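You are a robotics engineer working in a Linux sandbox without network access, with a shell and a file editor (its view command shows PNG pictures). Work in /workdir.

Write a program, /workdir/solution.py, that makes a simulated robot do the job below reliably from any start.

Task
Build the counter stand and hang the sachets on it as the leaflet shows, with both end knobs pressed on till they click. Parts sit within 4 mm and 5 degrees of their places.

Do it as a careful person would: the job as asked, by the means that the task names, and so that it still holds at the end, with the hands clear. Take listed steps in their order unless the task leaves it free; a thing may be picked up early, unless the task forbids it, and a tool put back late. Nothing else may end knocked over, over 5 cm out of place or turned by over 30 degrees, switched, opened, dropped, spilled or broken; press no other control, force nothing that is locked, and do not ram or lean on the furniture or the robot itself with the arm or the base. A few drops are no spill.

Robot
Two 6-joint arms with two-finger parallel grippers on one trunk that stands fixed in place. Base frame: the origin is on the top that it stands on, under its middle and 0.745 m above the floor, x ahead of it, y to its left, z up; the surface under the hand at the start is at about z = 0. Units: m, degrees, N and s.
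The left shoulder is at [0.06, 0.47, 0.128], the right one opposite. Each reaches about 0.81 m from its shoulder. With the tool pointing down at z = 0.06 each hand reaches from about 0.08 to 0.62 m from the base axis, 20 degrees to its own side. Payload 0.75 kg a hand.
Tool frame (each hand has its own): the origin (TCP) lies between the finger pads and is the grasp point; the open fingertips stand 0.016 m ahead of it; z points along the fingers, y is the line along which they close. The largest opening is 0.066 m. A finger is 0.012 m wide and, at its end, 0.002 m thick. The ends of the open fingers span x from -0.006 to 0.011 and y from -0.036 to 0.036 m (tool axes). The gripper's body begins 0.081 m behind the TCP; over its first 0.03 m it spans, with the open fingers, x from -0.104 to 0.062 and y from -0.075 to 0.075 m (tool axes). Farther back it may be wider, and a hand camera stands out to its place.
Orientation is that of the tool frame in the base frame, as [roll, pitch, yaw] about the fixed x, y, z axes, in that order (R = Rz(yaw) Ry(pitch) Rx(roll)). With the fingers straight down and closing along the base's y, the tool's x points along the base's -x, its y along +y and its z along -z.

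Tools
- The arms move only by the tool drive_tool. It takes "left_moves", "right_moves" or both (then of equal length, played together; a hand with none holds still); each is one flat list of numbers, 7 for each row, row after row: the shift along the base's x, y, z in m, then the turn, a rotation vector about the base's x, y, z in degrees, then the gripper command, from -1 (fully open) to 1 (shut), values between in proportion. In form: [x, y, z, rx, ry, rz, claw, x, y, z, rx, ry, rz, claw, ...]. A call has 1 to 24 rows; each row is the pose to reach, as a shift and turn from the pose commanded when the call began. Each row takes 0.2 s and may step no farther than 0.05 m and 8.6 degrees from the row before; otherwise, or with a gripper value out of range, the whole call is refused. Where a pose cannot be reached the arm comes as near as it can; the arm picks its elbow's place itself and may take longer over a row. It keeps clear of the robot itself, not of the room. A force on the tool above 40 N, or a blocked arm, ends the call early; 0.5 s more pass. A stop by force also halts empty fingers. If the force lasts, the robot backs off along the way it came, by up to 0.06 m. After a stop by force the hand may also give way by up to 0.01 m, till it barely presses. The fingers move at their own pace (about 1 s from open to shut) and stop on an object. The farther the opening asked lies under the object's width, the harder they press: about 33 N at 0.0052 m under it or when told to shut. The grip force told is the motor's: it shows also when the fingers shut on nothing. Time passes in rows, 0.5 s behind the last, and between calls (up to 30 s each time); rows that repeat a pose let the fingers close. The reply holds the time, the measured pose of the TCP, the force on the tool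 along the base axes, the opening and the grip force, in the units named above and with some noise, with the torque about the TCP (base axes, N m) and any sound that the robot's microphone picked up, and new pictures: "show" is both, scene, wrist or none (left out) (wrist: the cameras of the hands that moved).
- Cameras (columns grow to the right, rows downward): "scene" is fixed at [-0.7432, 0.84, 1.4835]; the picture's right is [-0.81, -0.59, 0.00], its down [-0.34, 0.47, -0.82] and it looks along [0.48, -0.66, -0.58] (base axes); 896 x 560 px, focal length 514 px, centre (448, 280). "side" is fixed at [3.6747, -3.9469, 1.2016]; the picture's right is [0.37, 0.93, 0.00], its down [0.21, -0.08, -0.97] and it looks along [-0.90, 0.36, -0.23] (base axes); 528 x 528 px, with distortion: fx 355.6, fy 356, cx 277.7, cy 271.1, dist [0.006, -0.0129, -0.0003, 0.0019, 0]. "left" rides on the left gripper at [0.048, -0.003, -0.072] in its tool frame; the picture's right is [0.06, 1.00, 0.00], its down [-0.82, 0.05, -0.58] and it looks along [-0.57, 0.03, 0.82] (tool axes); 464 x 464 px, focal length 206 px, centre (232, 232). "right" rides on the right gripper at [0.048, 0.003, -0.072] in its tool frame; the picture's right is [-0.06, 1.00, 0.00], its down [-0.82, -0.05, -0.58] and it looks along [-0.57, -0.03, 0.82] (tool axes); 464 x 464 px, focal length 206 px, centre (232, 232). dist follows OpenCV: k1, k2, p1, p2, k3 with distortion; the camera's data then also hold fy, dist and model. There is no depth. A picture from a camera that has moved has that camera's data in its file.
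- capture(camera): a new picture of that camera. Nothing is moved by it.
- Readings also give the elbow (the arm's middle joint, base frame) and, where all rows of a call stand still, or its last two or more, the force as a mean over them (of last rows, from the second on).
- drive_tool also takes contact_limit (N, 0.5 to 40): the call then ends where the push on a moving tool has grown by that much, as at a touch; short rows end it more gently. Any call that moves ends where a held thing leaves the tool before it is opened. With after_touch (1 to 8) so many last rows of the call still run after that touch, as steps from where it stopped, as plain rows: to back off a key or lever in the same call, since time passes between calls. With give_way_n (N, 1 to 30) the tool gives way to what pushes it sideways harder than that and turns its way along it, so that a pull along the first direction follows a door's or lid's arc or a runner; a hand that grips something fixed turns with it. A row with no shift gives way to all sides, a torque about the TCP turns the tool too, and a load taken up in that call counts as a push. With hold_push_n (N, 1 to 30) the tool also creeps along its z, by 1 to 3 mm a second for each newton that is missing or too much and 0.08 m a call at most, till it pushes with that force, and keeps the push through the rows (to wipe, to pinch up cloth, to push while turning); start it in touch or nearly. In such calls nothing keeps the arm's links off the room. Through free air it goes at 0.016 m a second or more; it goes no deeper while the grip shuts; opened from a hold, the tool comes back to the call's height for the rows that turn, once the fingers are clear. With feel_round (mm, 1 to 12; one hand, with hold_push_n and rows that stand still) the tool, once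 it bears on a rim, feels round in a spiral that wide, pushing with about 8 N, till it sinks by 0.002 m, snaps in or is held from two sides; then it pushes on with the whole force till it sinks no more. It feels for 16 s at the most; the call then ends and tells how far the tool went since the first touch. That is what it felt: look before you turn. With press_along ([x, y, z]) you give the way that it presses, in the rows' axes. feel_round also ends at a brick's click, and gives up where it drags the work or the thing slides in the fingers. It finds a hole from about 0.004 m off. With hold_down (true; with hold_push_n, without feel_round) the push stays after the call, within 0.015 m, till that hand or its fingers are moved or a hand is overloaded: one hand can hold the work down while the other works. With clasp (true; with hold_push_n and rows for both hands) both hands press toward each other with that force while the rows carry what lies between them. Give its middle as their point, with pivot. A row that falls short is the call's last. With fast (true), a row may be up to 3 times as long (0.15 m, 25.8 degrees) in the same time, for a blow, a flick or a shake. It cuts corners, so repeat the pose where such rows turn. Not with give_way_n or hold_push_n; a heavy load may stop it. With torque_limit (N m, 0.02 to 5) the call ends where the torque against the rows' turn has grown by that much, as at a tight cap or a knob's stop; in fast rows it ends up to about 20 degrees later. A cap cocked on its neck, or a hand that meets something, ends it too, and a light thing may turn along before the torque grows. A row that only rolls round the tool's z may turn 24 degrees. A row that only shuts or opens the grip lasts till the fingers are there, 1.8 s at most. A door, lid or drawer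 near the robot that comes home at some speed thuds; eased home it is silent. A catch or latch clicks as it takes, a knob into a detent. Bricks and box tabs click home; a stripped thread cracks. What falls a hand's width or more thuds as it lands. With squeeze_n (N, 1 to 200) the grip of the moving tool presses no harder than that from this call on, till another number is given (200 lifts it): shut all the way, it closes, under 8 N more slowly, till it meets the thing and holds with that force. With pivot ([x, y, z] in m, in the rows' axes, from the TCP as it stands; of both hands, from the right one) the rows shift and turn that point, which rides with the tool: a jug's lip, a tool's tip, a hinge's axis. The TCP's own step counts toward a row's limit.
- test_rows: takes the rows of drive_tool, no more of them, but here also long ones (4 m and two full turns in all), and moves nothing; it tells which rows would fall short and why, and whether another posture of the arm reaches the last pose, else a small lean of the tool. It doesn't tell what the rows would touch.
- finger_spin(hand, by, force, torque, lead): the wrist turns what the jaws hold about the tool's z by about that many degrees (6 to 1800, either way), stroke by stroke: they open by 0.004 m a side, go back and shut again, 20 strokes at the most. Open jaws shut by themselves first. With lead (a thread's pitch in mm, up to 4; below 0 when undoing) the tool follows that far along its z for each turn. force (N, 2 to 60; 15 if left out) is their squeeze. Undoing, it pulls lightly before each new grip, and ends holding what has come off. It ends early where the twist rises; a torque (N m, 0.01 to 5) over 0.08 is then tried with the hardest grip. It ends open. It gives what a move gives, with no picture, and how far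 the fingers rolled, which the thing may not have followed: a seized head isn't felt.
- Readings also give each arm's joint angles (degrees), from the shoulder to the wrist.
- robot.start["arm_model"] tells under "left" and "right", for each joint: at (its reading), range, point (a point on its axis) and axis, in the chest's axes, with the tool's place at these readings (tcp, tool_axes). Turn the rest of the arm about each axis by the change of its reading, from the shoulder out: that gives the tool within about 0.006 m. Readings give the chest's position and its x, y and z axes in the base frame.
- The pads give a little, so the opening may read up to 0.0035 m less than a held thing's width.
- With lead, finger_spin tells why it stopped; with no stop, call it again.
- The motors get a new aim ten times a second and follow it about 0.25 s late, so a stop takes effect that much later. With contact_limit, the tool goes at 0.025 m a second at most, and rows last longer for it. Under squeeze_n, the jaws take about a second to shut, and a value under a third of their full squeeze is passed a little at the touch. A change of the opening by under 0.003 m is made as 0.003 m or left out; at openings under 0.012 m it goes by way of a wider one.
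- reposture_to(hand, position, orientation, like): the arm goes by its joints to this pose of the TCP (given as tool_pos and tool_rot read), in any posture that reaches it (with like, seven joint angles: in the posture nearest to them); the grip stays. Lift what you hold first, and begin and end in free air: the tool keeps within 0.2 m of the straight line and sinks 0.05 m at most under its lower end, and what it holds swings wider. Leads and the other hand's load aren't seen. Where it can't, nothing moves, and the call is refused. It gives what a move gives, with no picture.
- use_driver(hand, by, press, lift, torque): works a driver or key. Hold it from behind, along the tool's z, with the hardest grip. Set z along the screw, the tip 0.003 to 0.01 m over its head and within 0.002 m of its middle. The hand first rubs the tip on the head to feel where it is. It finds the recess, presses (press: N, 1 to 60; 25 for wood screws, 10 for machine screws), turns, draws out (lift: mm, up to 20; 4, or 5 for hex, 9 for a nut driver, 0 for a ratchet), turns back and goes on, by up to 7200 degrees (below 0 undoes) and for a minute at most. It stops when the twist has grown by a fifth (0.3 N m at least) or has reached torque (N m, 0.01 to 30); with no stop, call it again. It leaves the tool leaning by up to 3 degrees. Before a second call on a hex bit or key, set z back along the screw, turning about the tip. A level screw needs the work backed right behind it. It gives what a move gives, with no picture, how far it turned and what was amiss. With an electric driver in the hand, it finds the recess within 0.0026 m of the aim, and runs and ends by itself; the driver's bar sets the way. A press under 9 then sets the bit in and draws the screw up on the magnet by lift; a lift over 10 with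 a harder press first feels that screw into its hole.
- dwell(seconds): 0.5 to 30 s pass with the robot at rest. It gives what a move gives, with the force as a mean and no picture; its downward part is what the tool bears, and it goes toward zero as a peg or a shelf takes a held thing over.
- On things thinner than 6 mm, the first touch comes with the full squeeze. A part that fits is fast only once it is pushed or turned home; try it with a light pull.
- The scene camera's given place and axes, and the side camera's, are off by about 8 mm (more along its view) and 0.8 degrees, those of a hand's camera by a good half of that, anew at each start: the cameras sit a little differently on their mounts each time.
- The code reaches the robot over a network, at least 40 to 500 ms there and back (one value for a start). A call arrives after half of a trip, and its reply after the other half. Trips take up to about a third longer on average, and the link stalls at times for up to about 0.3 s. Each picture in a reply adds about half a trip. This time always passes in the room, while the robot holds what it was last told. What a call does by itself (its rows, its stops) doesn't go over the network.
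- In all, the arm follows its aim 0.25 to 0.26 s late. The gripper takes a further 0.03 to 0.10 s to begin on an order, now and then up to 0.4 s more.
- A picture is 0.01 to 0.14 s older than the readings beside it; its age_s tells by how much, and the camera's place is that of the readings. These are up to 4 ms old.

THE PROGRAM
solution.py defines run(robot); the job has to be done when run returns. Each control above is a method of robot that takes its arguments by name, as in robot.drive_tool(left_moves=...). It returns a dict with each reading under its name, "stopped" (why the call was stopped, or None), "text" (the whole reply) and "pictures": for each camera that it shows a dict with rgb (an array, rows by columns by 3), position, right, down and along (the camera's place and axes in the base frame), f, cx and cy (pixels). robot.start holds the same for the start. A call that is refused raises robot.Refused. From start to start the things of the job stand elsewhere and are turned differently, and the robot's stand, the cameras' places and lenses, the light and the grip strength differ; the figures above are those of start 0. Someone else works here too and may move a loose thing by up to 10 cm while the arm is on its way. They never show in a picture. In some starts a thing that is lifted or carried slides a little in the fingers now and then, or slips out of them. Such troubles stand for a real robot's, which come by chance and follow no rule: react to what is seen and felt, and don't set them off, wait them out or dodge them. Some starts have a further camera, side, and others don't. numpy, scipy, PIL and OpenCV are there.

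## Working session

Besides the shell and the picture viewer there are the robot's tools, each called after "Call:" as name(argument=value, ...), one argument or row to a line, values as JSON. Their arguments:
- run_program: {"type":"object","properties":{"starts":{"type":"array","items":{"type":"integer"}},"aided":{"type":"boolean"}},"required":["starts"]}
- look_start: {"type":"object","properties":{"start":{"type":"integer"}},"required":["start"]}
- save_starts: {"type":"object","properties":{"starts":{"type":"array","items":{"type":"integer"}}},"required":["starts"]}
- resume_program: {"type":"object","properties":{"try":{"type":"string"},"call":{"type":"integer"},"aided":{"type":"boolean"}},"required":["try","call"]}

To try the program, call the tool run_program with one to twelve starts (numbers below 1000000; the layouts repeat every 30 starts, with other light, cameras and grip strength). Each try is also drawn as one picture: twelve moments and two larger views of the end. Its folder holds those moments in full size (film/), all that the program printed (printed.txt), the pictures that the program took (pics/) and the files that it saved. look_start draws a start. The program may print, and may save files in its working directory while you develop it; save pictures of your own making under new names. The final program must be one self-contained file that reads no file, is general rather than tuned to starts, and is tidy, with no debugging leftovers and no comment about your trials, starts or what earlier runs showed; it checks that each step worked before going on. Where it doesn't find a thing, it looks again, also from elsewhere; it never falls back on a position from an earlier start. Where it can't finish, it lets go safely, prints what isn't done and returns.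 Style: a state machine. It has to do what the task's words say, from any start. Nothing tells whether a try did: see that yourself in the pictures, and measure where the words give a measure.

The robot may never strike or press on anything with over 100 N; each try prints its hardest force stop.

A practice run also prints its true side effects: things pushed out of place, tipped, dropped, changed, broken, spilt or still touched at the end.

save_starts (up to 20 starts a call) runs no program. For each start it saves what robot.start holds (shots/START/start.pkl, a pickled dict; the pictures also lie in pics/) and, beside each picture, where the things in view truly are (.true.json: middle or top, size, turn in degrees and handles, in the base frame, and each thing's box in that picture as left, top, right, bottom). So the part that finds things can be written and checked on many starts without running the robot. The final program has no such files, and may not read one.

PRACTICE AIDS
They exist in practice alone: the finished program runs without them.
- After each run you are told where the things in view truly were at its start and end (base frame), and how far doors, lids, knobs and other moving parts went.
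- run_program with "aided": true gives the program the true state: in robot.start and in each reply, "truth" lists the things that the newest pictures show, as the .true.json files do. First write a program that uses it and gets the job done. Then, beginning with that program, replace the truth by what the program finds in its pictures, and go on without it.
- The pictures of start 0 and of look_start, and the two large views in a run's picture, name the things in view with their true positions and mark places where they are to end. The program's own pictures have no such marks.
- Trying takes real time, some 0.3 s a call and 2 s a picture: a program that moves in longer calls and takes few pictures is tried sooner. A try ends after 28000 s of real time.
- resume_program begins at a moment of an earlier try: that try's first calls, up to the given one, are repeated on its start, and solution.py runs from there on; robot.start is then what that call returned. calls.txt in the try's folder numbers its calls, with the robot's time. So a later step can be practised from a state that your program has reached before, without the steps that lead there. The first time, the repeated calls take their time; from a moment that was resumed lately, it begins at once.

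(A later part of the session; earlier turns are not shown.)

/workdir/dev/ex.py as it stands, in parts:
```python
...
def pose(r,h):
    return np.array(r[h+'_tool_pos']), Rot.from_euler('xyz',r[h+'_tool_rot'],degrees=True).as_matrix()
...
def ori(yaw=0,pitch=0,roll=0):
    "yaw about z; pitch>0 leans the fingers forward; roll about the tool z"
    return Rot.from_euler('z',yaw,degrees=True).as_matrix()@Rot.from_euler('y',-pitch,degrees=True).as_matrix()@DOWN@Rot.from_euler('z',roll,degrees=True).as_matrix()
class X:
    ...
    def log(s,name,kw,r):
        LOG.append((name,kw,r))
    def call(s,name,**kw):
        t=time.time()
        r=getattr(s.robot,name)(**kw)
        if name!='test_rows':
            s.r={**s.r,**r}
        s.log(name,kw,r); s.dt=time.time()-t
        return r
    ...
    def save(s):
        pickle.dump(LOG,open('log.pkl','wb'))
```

```bash
cd /workdir; ls runs/004_start17 runs/004_start17/pics; cat runs/004_start17/calls.txt | cut -c1-200; cut -c1-260 runs/004_start17/printed.txt | head -24;  grep -E '^[0-9]+\.[0-9]+ ' runs/004_start17/printed.txt | cut -c1-600 | cut -c1-330; python3 - <<'E'
import cv2,glob,numpy as np
fs=sorted(glob.glob('/workdir/runs/004_start17/pics/*left.png'))
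print(fs)
ims=[cv2.rotate(cv2.imread(f),cv2.ROTATE_180) for f in fs[-7:-1]]
cv2.imwrite('/workdir/v/a.png',cv2.resize(np.vstack([np.hstack(ims[:3]),np.hstack(ims[3:6])]),None,fx=1.4,fy=1.4,interpolation=cv2.INTER_CUBIC))
E
```

```text
runs/004_start17:
calls.txt
film
film.png
log.pkl
pics
printed.txt
solution.py

runs/004_start17/pics:
000_left.json
000_left.png
000_right.json
000_right.png
000_scene.json
000_scene.png
000_side.json
000_side.png
001_left.json
001_left.png
002_left.json
002_left.png
003_left.json
003_left.png
004_left.json
004_left.png
006_left.json
006_left.png
007_left.json
007_left.png
008_left.json
008_left.png
009_scene.json
009_scene.png
1 1.6 s drive_tool
2 3.2 s drive_tool
3 5.0 s drive_tool
4 6.3 s drive_tool
5 7.7 s drive_tool
6 9.1 s drive_tool
7 9.2 s capture
8 9.3 s capture
9 9.4 s test_rows
10 10.9 s dwell
['Refused', 'start']
[{'name': 'stand foot', 'centre': [0.387, -0.002, 0.016], 'size': [0.26, 0.12, 0.032], 'yaw': -93.0, 'tilt': 0, 'foot_top_z': [0.0, 0.032]}, {'name': 'post', 'centre': [0.261, 0.21, 0.076], 'size': [0.03, 0.03, 0.136], 'yaw': -90.0, 'tilt': 0, 'foot_top_z': [0
1.928478479385376 time: 1.6
left_tool_pos: [0.3605, 0.379, 0.2205]
left_tool_rot: [-179.9, 24.6, 180.0]
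left_contact_force: [2.4, -0.6, 1.1]
left_moment: [-0.03, 0.04, -0.01]
left_width: 0.0659
left_grasp_force: 0.1
left_joint angles: [22.7, -23.2, 0.0, 118.0, -10.3, 62.7, 25.5]
left_elbow: [0.0019, 0.4939, 0.427]
right_tool_pos: [0.3502, -0.0473, 0.2115]
right_tool_rot: [-179.1, -0.4, -179.7]
right_contact_force: [0.7, 1.9, 1.5]
right_moment: [-0.05, 0.05, 0.03]
right_width: 0.0659
right_grasp_force: 0.1
right_joint angles: [55.6, 36.5, 0.0, 38.6, -0.1, 105.9, 55.2]
right_elbow: [0.1879, -0.283, 0.334]
left joints allow a turn about the tool's z of: [200.0, -150.0]
chest position: [0.0001, -0.0001, 0.1279]
chest axes: [[1.0, 0.0, 0.0], [0.0, 1.0, 0.0], [0.0, 0.0, 1.0]]
head pan, tilt: [0.0, 54.9]
1.6691796779632568 time: 3.2
1.928478479385376 time: 1.6
1.6691796779632568 time: 3.2
1.7932496070861816 time: 5.0
1.4697222709655762 time: 6.3
1.54514741897583 time: 7.7
1.3958148956298828 time: 9.1
0.4250061511993408 taken dict_keys(['stopped', 'text', 'taken', 'truth', 'pictures'])
0.14725804328918457 {'stopped': None, 'text': 'left hand would fall short: row 1 (row 1: the arm would meet the other arm; short by 0.085 m and 0.0 degrees; no clear posture reaches the last pose from here; it does with the tool turned by [-26.0, 0.0, -16.0] degrees about the base axes)', 'left hand would fall short': 'row 1 (ro
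1.1737003326416016 {'stopped': None, 'text': 'time: 10.9\nleft_tool_pos: [0.4292, 0.4804, 0.1493]\nleft_tool_rot: [-179.1, 30.0, -179.9]\nleft_contact_force: [1.9, 0.2, 0.1]\nleft_mean force: [2.86, 0.19, 0.65]\nleft_moment: [0.0, 0.07, -0.03]\nleft_width: 0.0659\nleft_grasp_force: 0.1\nleft_joint angles: [-2.8, -12.9, 0.0, 124.
['/workdir/runs/004_start17/pics/000_left.png', '/workdir/runs/004_start17/pics/001_left.png', '/workdir/runs/004_start17/pics/002_left.png', '/workdir/runs/004_start17/pics/003_left.png', '/workdir/runs/004_start17/pics/004_left.png', '/workdir/runs/004_start17/pics/006_left.png', '/workdir/runs/004_start17/pics/007_left.png', '/workdir/runs/004_start17/pics/008_left.png']
```

View /workdir/v/a.png

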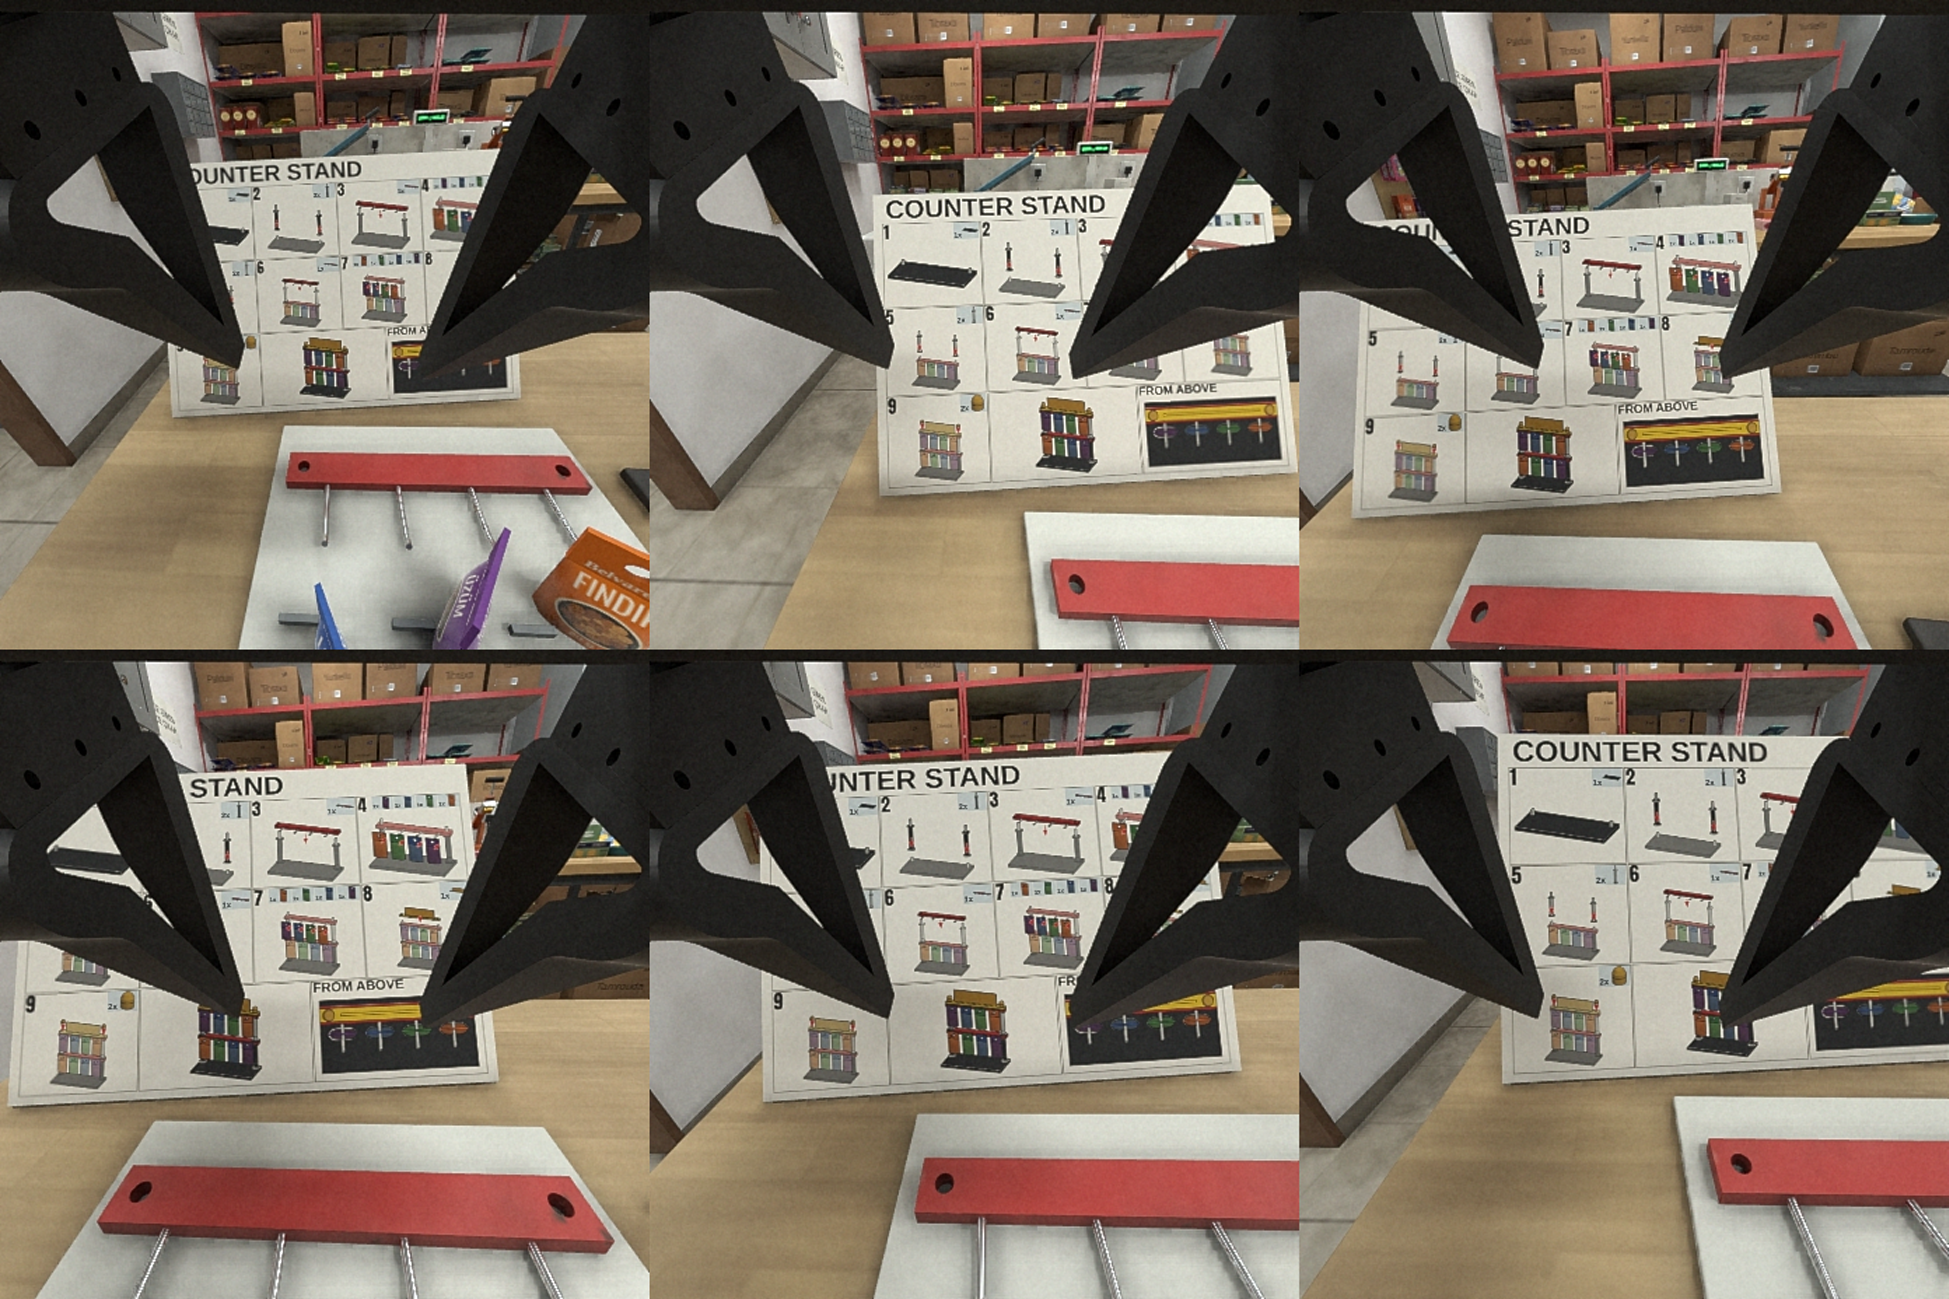

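```bash
cd /workdir; python3 - <<'E'
import cv2,glob,numpy as np
ref=cv2.rotate(cv2.imread('runs/004_start17/pics/003_left.png'),cv2.ROTATE_180)
T=[]
for i in range(40):
    im=cv2.rotate(cv2.imread(f'shots/{i}/pics/000_left.png'),cv2.ROTATE_180)
    c=im[0:280,70:394].copy(); cv2.putText(c,str(i),(3,270),0,.7,(0,255,255),2); T.append(c)
cv2.imwrite('v/a.png',np.vstack([np.hstack(T[r*6:r*6+6]) for r in range(5)]))
E
```

```text
(no output)
```

View /workdir/v/a.png

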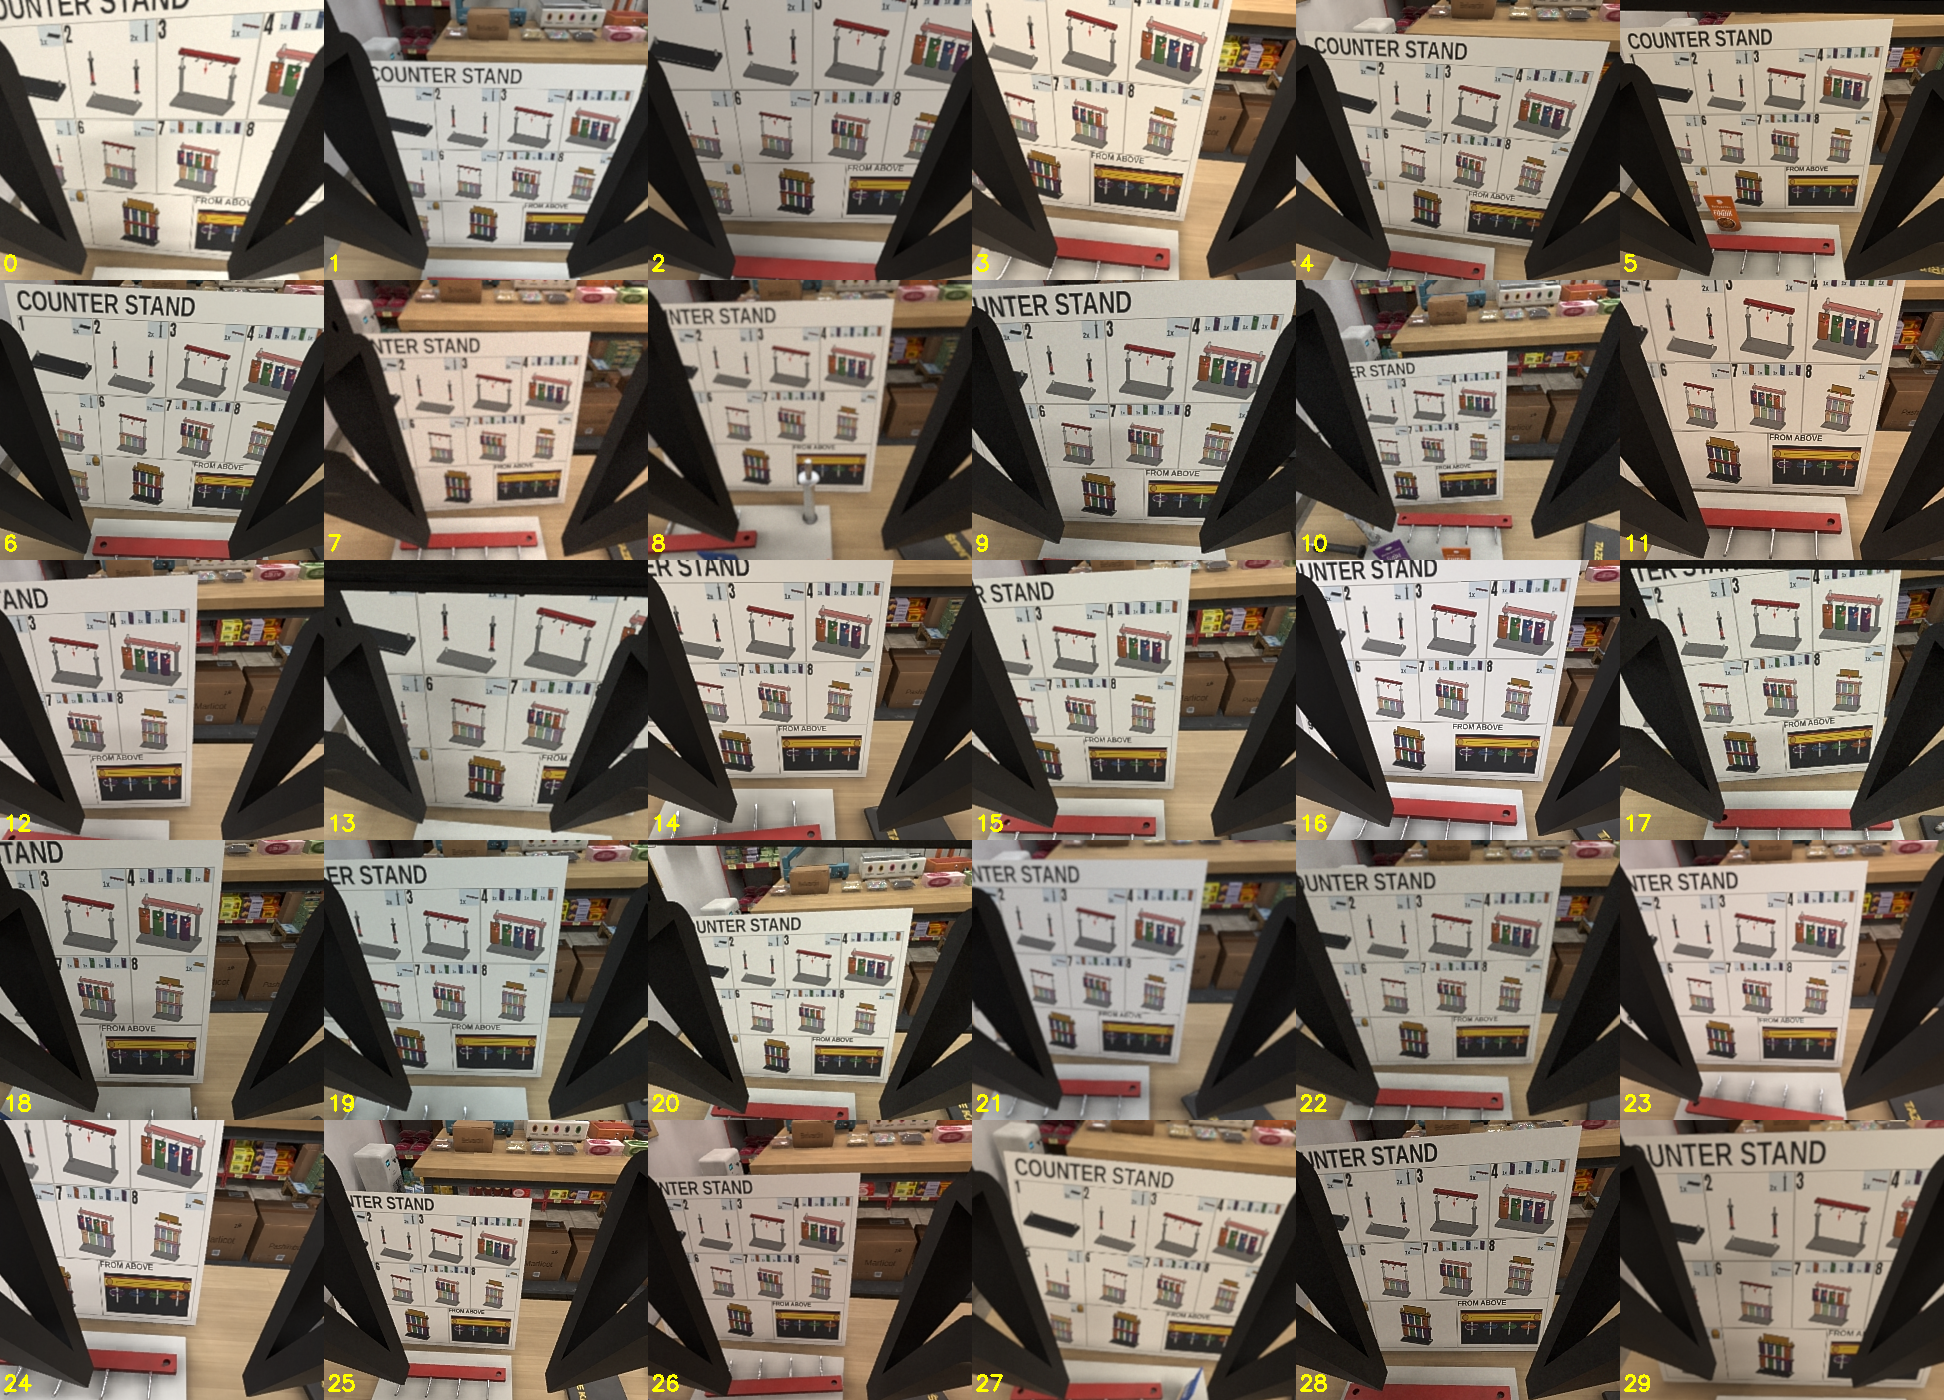

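```bash
cd /workdir; cat > /tmp/a.py <<'E'
import pickle,numpy as np
from scipy.spatial.transform import Rotation as Rot
np.set_printoptions(precision=3,suppress=True,linewidth=200)
for i in range(40):
    s=pickle.load(open(f'shots/{i}/start.pkl','rb'))
    out=f'{i:2d} '
    for h in('left','right'):
        p=np.array(s[h+'_tool_pos']);R=Rot.from_euler('xyz',s[h+'_tool_rot'],degrees=True).as_matrix()
        c=s['pictures'][h]
        if h=='left': out+=f"{R.T@(c['position']-p)} {R.T@c['along']} {R.T@c['right']} f{c['f']} {c['rgb'].shape[:2]} {c.get('dist','')} {c['cx']} "
        out+=f' p{p}'
    out+=f" {list(s['pictures'])[3:]} {s.get('head pan, tilt','')} {s['chest position']}"
    if i<22: print(out)
    k=set(s)-set(pickle.load(open(f'shots/0/start.pkl','rb')))
    if k-{'head pan, tilt'}: print(i,k)
E
python3 /tmp/a.py; python3 - <<'E'
import pickle,numpy as np
for i in range(40):
    s=pickle.load(open(f'/workdir/shots/{i}/start.pkl','rb'))
    print(i,[(k,c['f'],c['rgb'].shape[0],'D' if 'dist' in c else '') for k,c in s['pictures'].items() if k in('left','right') and ('dist' in c or i>21)], end=';')
E
```

```text
 0 [ 0.048 -0.004 -0.072] [-0.574  0.034  0.818] [0.061 0.998 0.002] f205.6 (464, 464)  232.0  p[0.366 0.275 0.215] p[ 0.346 -0.069  0.212] ['side']  [0.0001, -0.0002, 0.1282]
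 1 [ 0.047 -0.002 -0.073] [-0.574  0.034  0.818] [0.06  0.998 0.001] f205.6 (464, 464)  232.0  p[0.357 0.327 0.287] p[ 0.346 -0.065  0.213] ['side']  [-0.0001, -0.0001, 0.1277]
 2 [ 0.048 -0.003 -0.072] [-0.573  0.034  0.819] [0.06  0.998 0.   ] f205.6 (464, 464)  232.0  p[0.378 0.176 0.214] p[ 0.267 -0.111  0.214] ['side']  [-0.0001, -0.0002, 0.128]
 3 [ 0.048 -0.004 -0.073] [-0.573  0.036  0.819] [ 0.061  0.998 -0.001] f205.6 (464, 464)  232.0  p[0.354 0.221 0.214] p[ 0.35  -0.039  0.212] ['side']  [0.0001, -0.0, 0.128]
 4 [ 0.048 -0.003 -0.072] [-0.575  0.035  0.818] [ 0.06   0.998 -0.001] f205.6 (464, 464)  232.0  p[0.293 0.198 0.269] p[ 0.353 -0.028  0.211] ['side']  [0.0002, -0.0001, 0.128]
 5 [ 0.047 -0.003 -0.072] [-0.575  0.033  0.818] [0.059 0.998 0.001] f205.6 (464, 464)  232.0  p[0.294 0.197 0.267] p[ 0.336 -0.107  0.214] ['side']  [0.0, -0.0, 0.1278]
 6 [ 0.047 -0.002 -0.072] [-0.573  0.036  0.819] [ 0.062  0.998 -0.001] f205.6 (464, 464)  232.0  p[0.349 0.23  0.239] p[ 0.337 -0.105  0.213] ['side']  [-0.0001, 0.0001, 0.1279]
 7 [ 0.048 -0.003 -0.072] [-0.573  0.034  0.819] [0.06  0.998 0.   ] f205.6 (464, 464)  232.0  p[0.316 0.274 0.297] p[ 0.345 -0.072  0.213] ['side'] [0.9, 51.4] [-0.0001, 0.0, 0.1281]
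 8 [ 0.047 -0.003 -0.072] [-0.573  0.033  0.819] [0.059 0.998 0.001] f205.6 (464, 464)  232.0  p[0.298 0.19  0.262] p[ 0.276 -0.086  0.255] ['side']  [0.0001, 0.0001, 0.1281]
 9 [ 0.047 -0.003 -0.072] [-0.575  0.035  0.817] [ 0.059  0.998 -0.001] f205.6 (464, 464)  232.0  p[0.35  0.227 0.235] p[ 0.336 -0.106  0.213] ['side']  [-0.0, -0.0001, 0.1278]
10 [ 0.048 -0.003 -0.072] [-0.575  0.035  0.818] [0.06  0.998 0.   ] f205.6 (464, 464)  232.0  p[0.269 0.321 0.337] p[ 0.395 -0.47   0.203] ['side']  [-0.0001, -0.0001, 0.1279]
11 [ 0.048 -0.002 -0.073] [-0.576  0.035  0.817] [ 0.06   0.998 -0.001] f205.6 (464, 464)  232.0  p[0.321 0.145 0.214] p[ 0.276 -0.085  0.276] ['side'] [-14.5, 52.5] [0.0002, -0.0, 0.1278]
12 [ 0.048 -0.002 -0.072] [-0.574  0.035  0.818] [ 0.059  0.998 -0.001] f205.6 (464, 464)  232.0  p[0.333 0.116 0.237] p[ 0.318 -0.152  0.256] ['side'] [-4.4, 54.5] [-0.0, 0.0, 0.128]
13 [ 0.046 -0.003 -0.071] [-0.574  0.033  0.818] [0.06  0.998 0.001] f205.6 (464, 464)  232.0  p[0.42  0.335 0.213] p[ 0.346 -0.067  0.211] ['side']  [-0.0001, 0.0001, 0.128]
14 [ 0.048 -0.003 -0.072] [-0.573  0.035  0.819] [ 0.059  0.998 -0.001] f205.6 (464, 464)  232.0  p[0.34  0.093 0.241] p[ 0.322 -0.144  0.214] ['side'] [-17.8, 55.8] [-0.0001, -0.0, 0.128]
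15 [ 0.048 -0.004 -0.072] [-0.574  0.035  0.818] [0.061 0.998 0.   ] f205.6 (464, 464)  232.0  p[0.341 0.09  0.255] p[ 0.32  -0.148  0.244] ['side']  [0.0001, 0.0, 0.128]
16 [ 0.048 -0.003 -0.072] [-0.574  0.036  0.818] [ 0.062  0.998 -0.001] f205.6 (464, 464)  232.0  p[0.324 0.14  0.214] p[ 0.32  -0.15   0.247] ['side']  [-0.0, -0.0002, 0.1279]
17 [ 0.048 -0.003 -0.072] [-0.575  0.036  0.818] [ 0.061  0.998 -0.001] f205.6 (464, 464)  232.0  p[0.352 0.301 0.214] p[ 0.35  -0.047  0.212] ['side'] [0.0, 54.9] [0.0001, -0.0001, 0.1279]
18 [ 0.048 -0.002 -0.072] [-0.574  0.034  0.818] [0.06  0.998 0.001] f205.6 (464, 464)  232.0  p[0.322 0.145 0.214] p[ 0.279 -0.074  0.269] ['side']  [0.0, 0.0, 0.1281]
19 [ 0.047 -0.003 -0.072] [-0.573  0.034  0.819] [ 0.058  0.998 -0.   ] f205.6 (464, 464)  232.0  p[0.355 0.221 0.241] p[ 0.285 -0.043  0.247] ['side'] [-3.2, 64.3] [-0.0002, -0.0, 0.1279]
20 [ 0.047 -0.002 -0.073] [-0.574  0.035  0.818] [ 0.059  0.998 -0.001] f205.6 (464, 464)  232.0  p[0.312 0.164 0.288] p[ 0.347 -0.06   0.213] ['side']  [0.0001, 0.0, 0.1279]
21 [ 0.048 -0.002 -0.072] [-0.575  0.034  0.818] [0.06  0.998 0.   ] f205.6 (464, 464)  232.0  p[0.31  0.169 0.265] p[ 0.349 -0.051  0.213] ['side']  [-0.0001, 0.0, 0.128]
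0 [];1 [];2 [];3 [];4 [];5 [];6 [];7 [];8 [];9 [];10 [];11 [];12 [];13 [];14 [];15 [];16 [];17 [];18 [];19 [];20 [];21 [];22 [('right', 205.6, 464, ''), ('left', 205.6, 464, '')];23 [('right', 205.6, 464, ''), ('left', 205.6, 464, '')];24 [('right', 205.6, 464, ''), ('left', 205.6, 464, '')];25 [('right', 205.6, 464, ''), ('left', 205.6, 464, '')];26 [('right', 205.6, 464, ''), ('left', 205.6, 464, '')];27 [('right', 205.6, 464, ''), ('left', 205.6, 464, '')];28 [('right', 205.6, 464, ''), ('left', 205.6, 464, '')];29 [('right', 205.6, 464, ''), ('left', 205.6, 464, '')];30 [('right', 205.6, 464, ''), ('left', 205.6, 464, '')];31 [('right', 205.6, 464, ''), ('left', 205.6, 464, '')];32 [('right', 205.6, 464, ''), ('left', 205.6, 464, '')];33 [('right', 205.6, 464, ''), ('left', 205.6, 464, '')];34 [('right', 205.6, 464, ''), ('left', 205.6, 464, '')];35 [('right', 205.6, 464, ''), ('left', 205.6, 464, '')];36 [('right', 205.6, 464, ''), ('left', 205.6, 464, '')];37 [('right', 205.6, 464, ''), ('left', 205.6, 464, '')];38 [('right', 205.6, 464, ''), ('left', 205.6, 464, '')];39 [('right', 205.6, 464, ''), ('left', 205.6, 464, '')];
```

```bash
cd /workdir; cat >> dev/ex.py <<'E'
SH={'left':np.array([.06,.47,.128]),'right':np.array([.06,-.47,.128])}
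SG={'left':np.array([-1,1,1,-1,1,-1.]),'right':np.ones(6)}
def rx(a): c,s=np.cos(a),np.sin(a); return np.array([[1,0,0],[0,c,-s],[0,s,c]])
def ry(a): c,s=np.cos(a),np.sin(a); return np.array([[c,0,s],[0,1,0],[-s,0,c]])
def rz(a): c,s=np.cos(a),np.sin(a); return np.array([[c,-s,0],[s,c,0],[0,0,1]])
TT=np.array([[0,0,1.],[0,1,0],[-1,0,0]])
LT=0.1997
def getq(r,h): return np.radians(np.array(r[h+'_joint angles'])[[0,1,3,4,5,6]])*SG[h]
def fk(h,q):
    A=rz(q[0])@ry(q[1]); p=SH[h]+A@[.06,0,.3]
    A=A@ry(q[2]-np.pi/2); p=p+A[:,0]*.3
    A=A@rx(q[3])@ry(q[4])@rx(q[5])
    return p+A[:,0]*LT, A@TT
def ik(h,p,R):
    w=p-R[:,2]*LT-SH[h]; q0=np.arctan2(w[1],w[0]); r=np.hypot(w[0],w[1]); d=np.hypot(r,w[2]); a=np.hypot(.06,.3)
    if d>a+.3-1e-4: return None
    el=np.arctan2(w[2],r)+np.arccos((a*a+d*d-.09)/(2*a*d))
    q1=np.pi/2-el-np.arctan2(.06,.3)
    fe=np.arctan2(w[2]-a*np.sin(el),r-a*np.cos(el)); q2=np.pi/2-q1-fe
    M=(rz(q0)@ry(-fe)).T@R@TT.T
    q4=np.arccos(np.clip(M[0,0],-1,1)); q3=np.arctan2(M[1,0],-M[2,0]); q5=np.arctan2(M[0,1],M[0,2])
    return np.array([q0,q1,q2,q3,q4,q5])
def ok(q):
    if q is None: return False
    d=np.degrees(q); return -95<d[1]<62 and 20<d[2]<165 and abs(d[3])<100 and 20<d[4]<120 and abs(d[5])<165
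def both(x,tg,hold=1,**kw):
    D={}
    for h,(p,R) in tg.items():
        q0=getq(x.r,h); q1=ik(h,np.array(p),R); D[h]=(q0,q1)
    n=int(np.ceil(max(np.abs(b-a).max() for a,b in D.values())/np.radians(4)))+1
    while True:
        P={h:[fk(h,a+(b-a)*i/n) for i in range(n+1)] for h,(a,b) in D.items()}
        if all(np.linalg.norm(u[0]-v[0])<.045 and Rot.from_matrix(u[1]@v[1].T).magnitude()<np.radians(8) for L in P.values() for u,v in zip(L,L[1:])): break
        n+=1
    idx=list(range(1,n+1))+[n]*hold; last=0
    while idx:
        part,idx=idx[:22],idx[22:]; m={}
        for h,L in P.items():
            m[h+'_moves']=[float(v) for i in part for v in [*(L[i][0]-L[last][0]),*Rot.from_matrix(L[i][1]@L[last][1].T).as_rotvec(degrees=True),x.g[h]]]
        last=part[-1]
        r=x.call('drive_tool',**m,**({} if idx else kw))
    return r
E
cat > /tmp/a.py <<'E'
exec(open('dev/ex.py').read())
L=pickle.load(open('runs/004_start17/log.pkl','rb'))
for n,k,r in L[:7]:
  for h in('left','right'):
    q=getq(r,h);p,R=fk(h,q);p1,R1=pose(r,h)
    print(np.round((p-p1)*1000,1),np.round(Rot.from_matrix(R@R1.T).as_rotvec(degrees=True),2),np.round(np.degrees(ik(h,p1,R1)-q),2),end=' | ')
  print()
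E
python3 /tmp/a.py
cat dev/ex.py > solution.py; cat >> solution.py <<'E'
def run(robot):
    x=X(robot); rng=np.random.default_rng(1)
    def samp(h,q0,ylo,yhi):
        s=1 if h=='left' else -1
        while True:
            p=np.array([rng.uniform(.17,.38),s*rng.uniform(ylo,yhi),rng.uniform(.2,.32)])
            R=Rot.from_rotvec([*rng.normal(0,16,2),0],degrees=True).as_matrix()@ori(rng.uniform(-100,100)-s*20)
            q=ik(h,p,R)
            if ok(q) and R[2,2]<-.75 and np.abs(q-q0).max()<np.radians(70) and np.linalg.norm((p-SH[h])[:2])>.22: return p,R
    for i in range(26):
        both(x,{h:samp(h,getq(x.r,h),.18,.4) for h in SH},show='wrist')
    both(x,{'right':((.3,-.42,.28),ori(0))})
    for i in range(12):
        both(x,{'left':samp('left',getq(x.r,'left'),-.05,.15)},show='wrist')
    both(x,{'left':((.3,.42,.28),ori(0))})
    for i in range(12):
        both(x,{'right':samp('right',getq(x.r,'right'),-.05,.15)},show='wrist')
    both(x,{'right':((.3,-.1,.25),ori(0))},show='wrist')
    for g in(-.5,0,.5,.8,1,-1):
        x.g={'left':g,'right':g}
        x.call('drive_tool',left_moves=[0,0,0,0,0,0,g]*2,right_moves=[0,0,0,0,0,0,g]*2,show='wrist')
    x.save()
E
```

```text
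[ 0.4 -0.4  0.1] [-0.    0.09  0.  ] [-0.01 -0.15  0.18  0.05 -0.11 -0.01] | [ 0.1  0.5 -0.7] [-0.02  0.07  0.1 ] [-0.   -0.18  0.19 -0.05 -0.07  0.08] | 
[ 0.1 -0.4  0.1] [ 0.05  0.05 -0.08] [ 0.06 -0.07  0.1  -0.01 -0.08 -0.03] | [-0.   0.5 -0.6] [0.02 0.09 0.07] [ 0.   -0.13  0.13 -0.09 -0.03  0.05] | 
[ 0.4 -0.   0.3] [ 0.07 -0.04 -0.05] [ 0.04 -0.04  0.09 -0.07 -0.   -0.  ] | [ 0.2  0.3 -0.5] [-0.03  0.01  0.04] [ 0.   -0.14  0.17  0.01 -0.05  0.05] | 
[ 0.4 -0.4  0.3] [ 0.04  0.02 -0.02] [ 0.03 -0.11  0.18 -0.01 -0.11 -0.03] | [ 0.2  0.3 -0.4] [-0.03  0.01  0.04] [ 0.   -0.15  0.2   0.01 -0.08  0.05] | 
[ 0.1 -0.5 -0. ] [ 0.03  0.07 -0.04] [ 0.05 -0.08  0.12  0.05 -0.1  -0.06] | [ 0.2  0.3 -0.4] [-0.03  0.01  0.04] [ 0.   -0.15  0.2   0.01 -0.08  0.05] | 
[-0.1 -0.2 -0.1] [-0.01  0.06 -0.07] [-0.   -0.02  0.01  0.09 -0.03 -0.12] | [ 0.1  0.1 -0.8] [-0.11  0.07  0.04] [ 0.   -0.17  0.14  0.01 -0.11  0.05] | 
[-0.1 -0.1 -0.1] [ 0.03  0.08 -0.03] [ 0.04 -0.03  0.04 -0.06 -0.1   0.05] | [ 0.3  0.3 -0.8] [-0.03  0.01  0.04] [ 0.01 -0.13  0.08  0.01  0.02  0.05] | 
```

Call:
run_program(
  starts=[17,21],
)

```text
start 17: the program ran to its end; ended at 188 s after 59 calls; force stops 0; side effects: none; picture: runs/005_start17/film.png
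truly, at the start (base frame, m): stand foot middle [0.387, -0.002, 0.016], turned -93.0 degrees; post middle [0.261, 0.21, 0.076], turned -90.0 degrees; post middle [0.261, -0.22, 0.076], turned -90.0 degrees; peg rail middle [0.421, 0.3, 0.015], turned -90.0 degrees; hazelnut sachet middle [0.253, 0.163, 0.053], turned 168.0 degrees; pistachio sachet middle [0.331, -0.274, 0.053], turned -90.0 degrees; chickpea sachet middle [0.314, 0.38, 0.053], turned 27.0 degrees; raisin sachet middle [0.242, -0.266, 0.053], turned 22.0 degrees; post middle [0.261, 0.28, 0.076], turned -90.0 degrees; post middle [0.171, -0.112, 0.015], turned -131.0 degrees; peg rail middle [0.42, -0.31, 0.015], turned -90.0 degrees; raisin sachet middle [0.342, 0.309, 0.053], turned -39.0 degrees; chickpea sachet middle [0.271, -0.414, 0.053], turned 174.0 degrees; pistachio sachet middle [0.31, -0.178, 0.053], turned -114.0 degrees; hazelnut sachet middle [0.349, 0.233, 0.053], turned -122.0 degrees; header sign middle [0.488, -0.31, 0.039], turned -90.0 degrees
truly, at the end (base frame, m): stand foot middle [0.387, -0.002, 0.016], turned -93.0 degrees; post middle [0.261, 0.21, 0.076], turned -90.0 degrees; post middle [0.261, -0.22, 0.076], turned -90.0 degrees; peg rail middle [0.421, 0.3, 0.015], turned -90.0 degrees; hazelnut sachet middle [0.253, 0.163, 0.053], turned 168.0 degrees; pistachio sachet middle [0.331, -0.274, 0.053], turned -90.0 degrees; chickpea sachet middle [0.314, 0.38, 0.053], turned 27.0 degrees; raisin sachet middle [0.242, -0.266, 0.053], turned 22.0 degrees; post middle [0.261, 0.28, 0.076], turned -90.0 degrees; post middle [0.171, -0.112, 0.015], turned -131.0 degrees; peg rail middle [0.42, -0.31, 0.015], turned -90.0 degrees; raisin sachet middle [0.342, 0.309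, 0.053], turned -39.0 degrees; chickpea sachet middle [0.271, -0.414, 0.053], turned 174.0 degrees; pistachio sachet middle [0.31, -0.178, 0.053], turned -114.0 degrees; hazelnut sachet middle [0.349, 0.233, 0.053], turned -122.0 degrees; header sign middle [0.488, -0.31, 0.039], turned -90.0 degrees

start 21: the program ran to its end; ended at 190 s after 60 calls; force stops 0; side effects: none; picture: runs/005_start21/film.png
truly, at the start (base frame, m): stand foot middle [0.342, -0.012, 0.016], turned -153.0 degrees; post middle [0.291, 0.226, 0.076], turned -85.0 degrees; post middle [0.265, -0.25, 0.076], turned -149.0 degrees; peg rail middle [0.421, 0.3, 0.015], turned -90.0 degrees; hazelnut sachet middle [0.331, 0.264, 0.053], turned -90.0 degrees; pistachio sachet middle [0.265, -0.199, 0.053], turned 176.0 degrees; chickpea sachet middle [0.208, 0.493, 0.009], turned 29.0 degrees; raisin sachet middle [0.302, -0.349, 0.053], turned -51.0 degrees; post middle [0.219, 0.064, 0.017], turned 24.0 degrees; post middle [0.162, -0.305, 0.015], turned -91.0 degrees; peg rail middle [0.428, -0.31, 0.015], turned -91.0 degrees; raisin sachet middle [0.308, 0.431, 0.053], turned 37.0 degrees; chickpea sachet middle [0.243, -0.43, 0.053], turned 95.0 degrees; pistachio sachet middle [0.341, -0.2, 0.053], turned -91.0 degrees; hazelnut sachet middle [0.331, 0.192, 0.053], turned -90.0 degrees; header sign middle [0.496, -0.311, 0.039], turned -91.0 degrees
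truly, at the end (base frame, m): stand foot middle [0.342, -0.012, 0.016], turned -153.0 degrees; post middle [0.291, 0.226, 0.076], turned -85.0 degrees; post middle [0.265, -0.25, 0.076], turned -149.0 degrees; peg rail middle [0.421, 0.3, 0.015], turned -90.0 degrees; hazelnut sachet middle [0.331, 0.264, 0.053], turned -90.0 degrees; pistachio sachet middle [0.265, -0.199, 0.053], turned 176.0 degrees; chickpea sachet middle [0.208, 0.493, 0.009], turned 29.0 degrees; raisin sachet middle [0.302, -0.349, 0.053], turned -51.0 degrees; post middle [0.219, 0.064, 0.017], turned 24.0 degrees; post middle [0.162, -0.305, 0.015], turned -91.0 degrees; peg rail middle [0.428, -0.31, 0.015], turned -91.0 degrees; raisin sachet middle [0.308, 0.431, 0.053], turned 37.0 degrees; chickpea sachet middle [0.243, -0.43, 0.053], turned 95.0 degrees; pistachio sachet middle [0.341, -0.2, 0.053], turned -91.0 degrees; hazelnut sachet middle [0.331, 0.192, 0.053], turned -90.0 degrees; header sign middle [0.496, -0.311, 0.039], turned -91.0 degrees
```

```bash
cd /workdir; ls -la --time-style=full-iso runs/*/ | grep -E 'runs|log.pkl|solution|film.png'; df -h /workdir | tail -1
```

```text
runs/002_start1/:
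runs/004_start17/:
-rw-r--r-- 1 agent agent 1146285 1970-01-01 00:00:00.000000000 +0000 film.png
-rw-r--r-- 1 agent agent 9709120 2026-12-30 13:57:08.480828101 +0000 log.pkl
-rw-r--r-- 1 agent agent    2402 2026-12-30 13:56:55.091314094 +0000 solution.py
runs/005_start17/:
-rw-r--r-- 1 agent agent  1678961 1970-01-01 00:00:00.000000000 +0000 film.png
-rw-r--r-- 1 agent agent 61345494 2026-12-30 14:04:53.380065881 +0000 log.pkl
-rw-r--r-- 1 agent agent     5054 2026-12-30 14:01:56.727945741 +0000 solution.py
runs/005_start21/:
-rw-r--r-- 1 agent agent  1576977 1970-01-01 00:00:00.000000000 +0000 film.png
-rw-r--r-- 1 agent agent 61344162 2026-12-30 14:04:57.904066072 +0000 log.pkl
-rw-r--r-- 1 agent agent     5054 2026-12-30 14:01:58.316784718 +0000 solution.py
/dev/vda        252G  1.9G   80G   3% /
```

```bash
cd /workdir; cat > dev/t.py <<'E'
import cv2,numpy as np,pickle,glob,json
np.set_printoptions(precision=3,suppress=True,linewidth=200)
def tile(ims,cols,name='v/a.png',s=1.0,labels=None,rgb=True):
    ims=[np.ascontiguousarray(i[...,::-1] if rgb else i) for i in ims]
    ims=[cv2.resize(i,None,fx=s,fy=s,interpolation=cv2.INTER_CUBIC if s>1 else cv2.INTER_AREA) if s!=1 else i.copy() for i in ims]
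    H=max(i.shape[0] for i in ims);W=max(i.shape[1] for i in ims)
    ims=[cv2.copyMakeBorder(i,0,H-i.shape[0],0,W-i.shape[1],0) for i in ims]
    for k,i in enumerate(ims): cv2.putText(i,str(k if labels is None else labels[k]),(3,18),0,.6,(0,255,255),2)
    while len(ims)%cols: ims.append(np.zeros_like(ims[0]))
    cv2.imwrite('/workdir/'+name,np.vstack([np.hstack(ims[r:r+cols]) for r in range(0,len(ims),cols)]))
E
python3 - <<'E'
exec(open('dev/t.py').read())
L=pickle.load(open('runs/005_start17/log.pkl','rb'))
P=[(i,h,r['pictures'][h]['rgb']) for i,(n,k,r) in enumerate(L) for h in('left','right') if h in r.get('pictures',{})]
print(len(P))
S=[P[i] for i in (3,4,7,12,17,22,57,60,68,72,-5,-3)]
tile([p[2] for p in S],4,labels=[f'{p[0]}{p[1][0]}' for p in S])
E
```

```text
91
```

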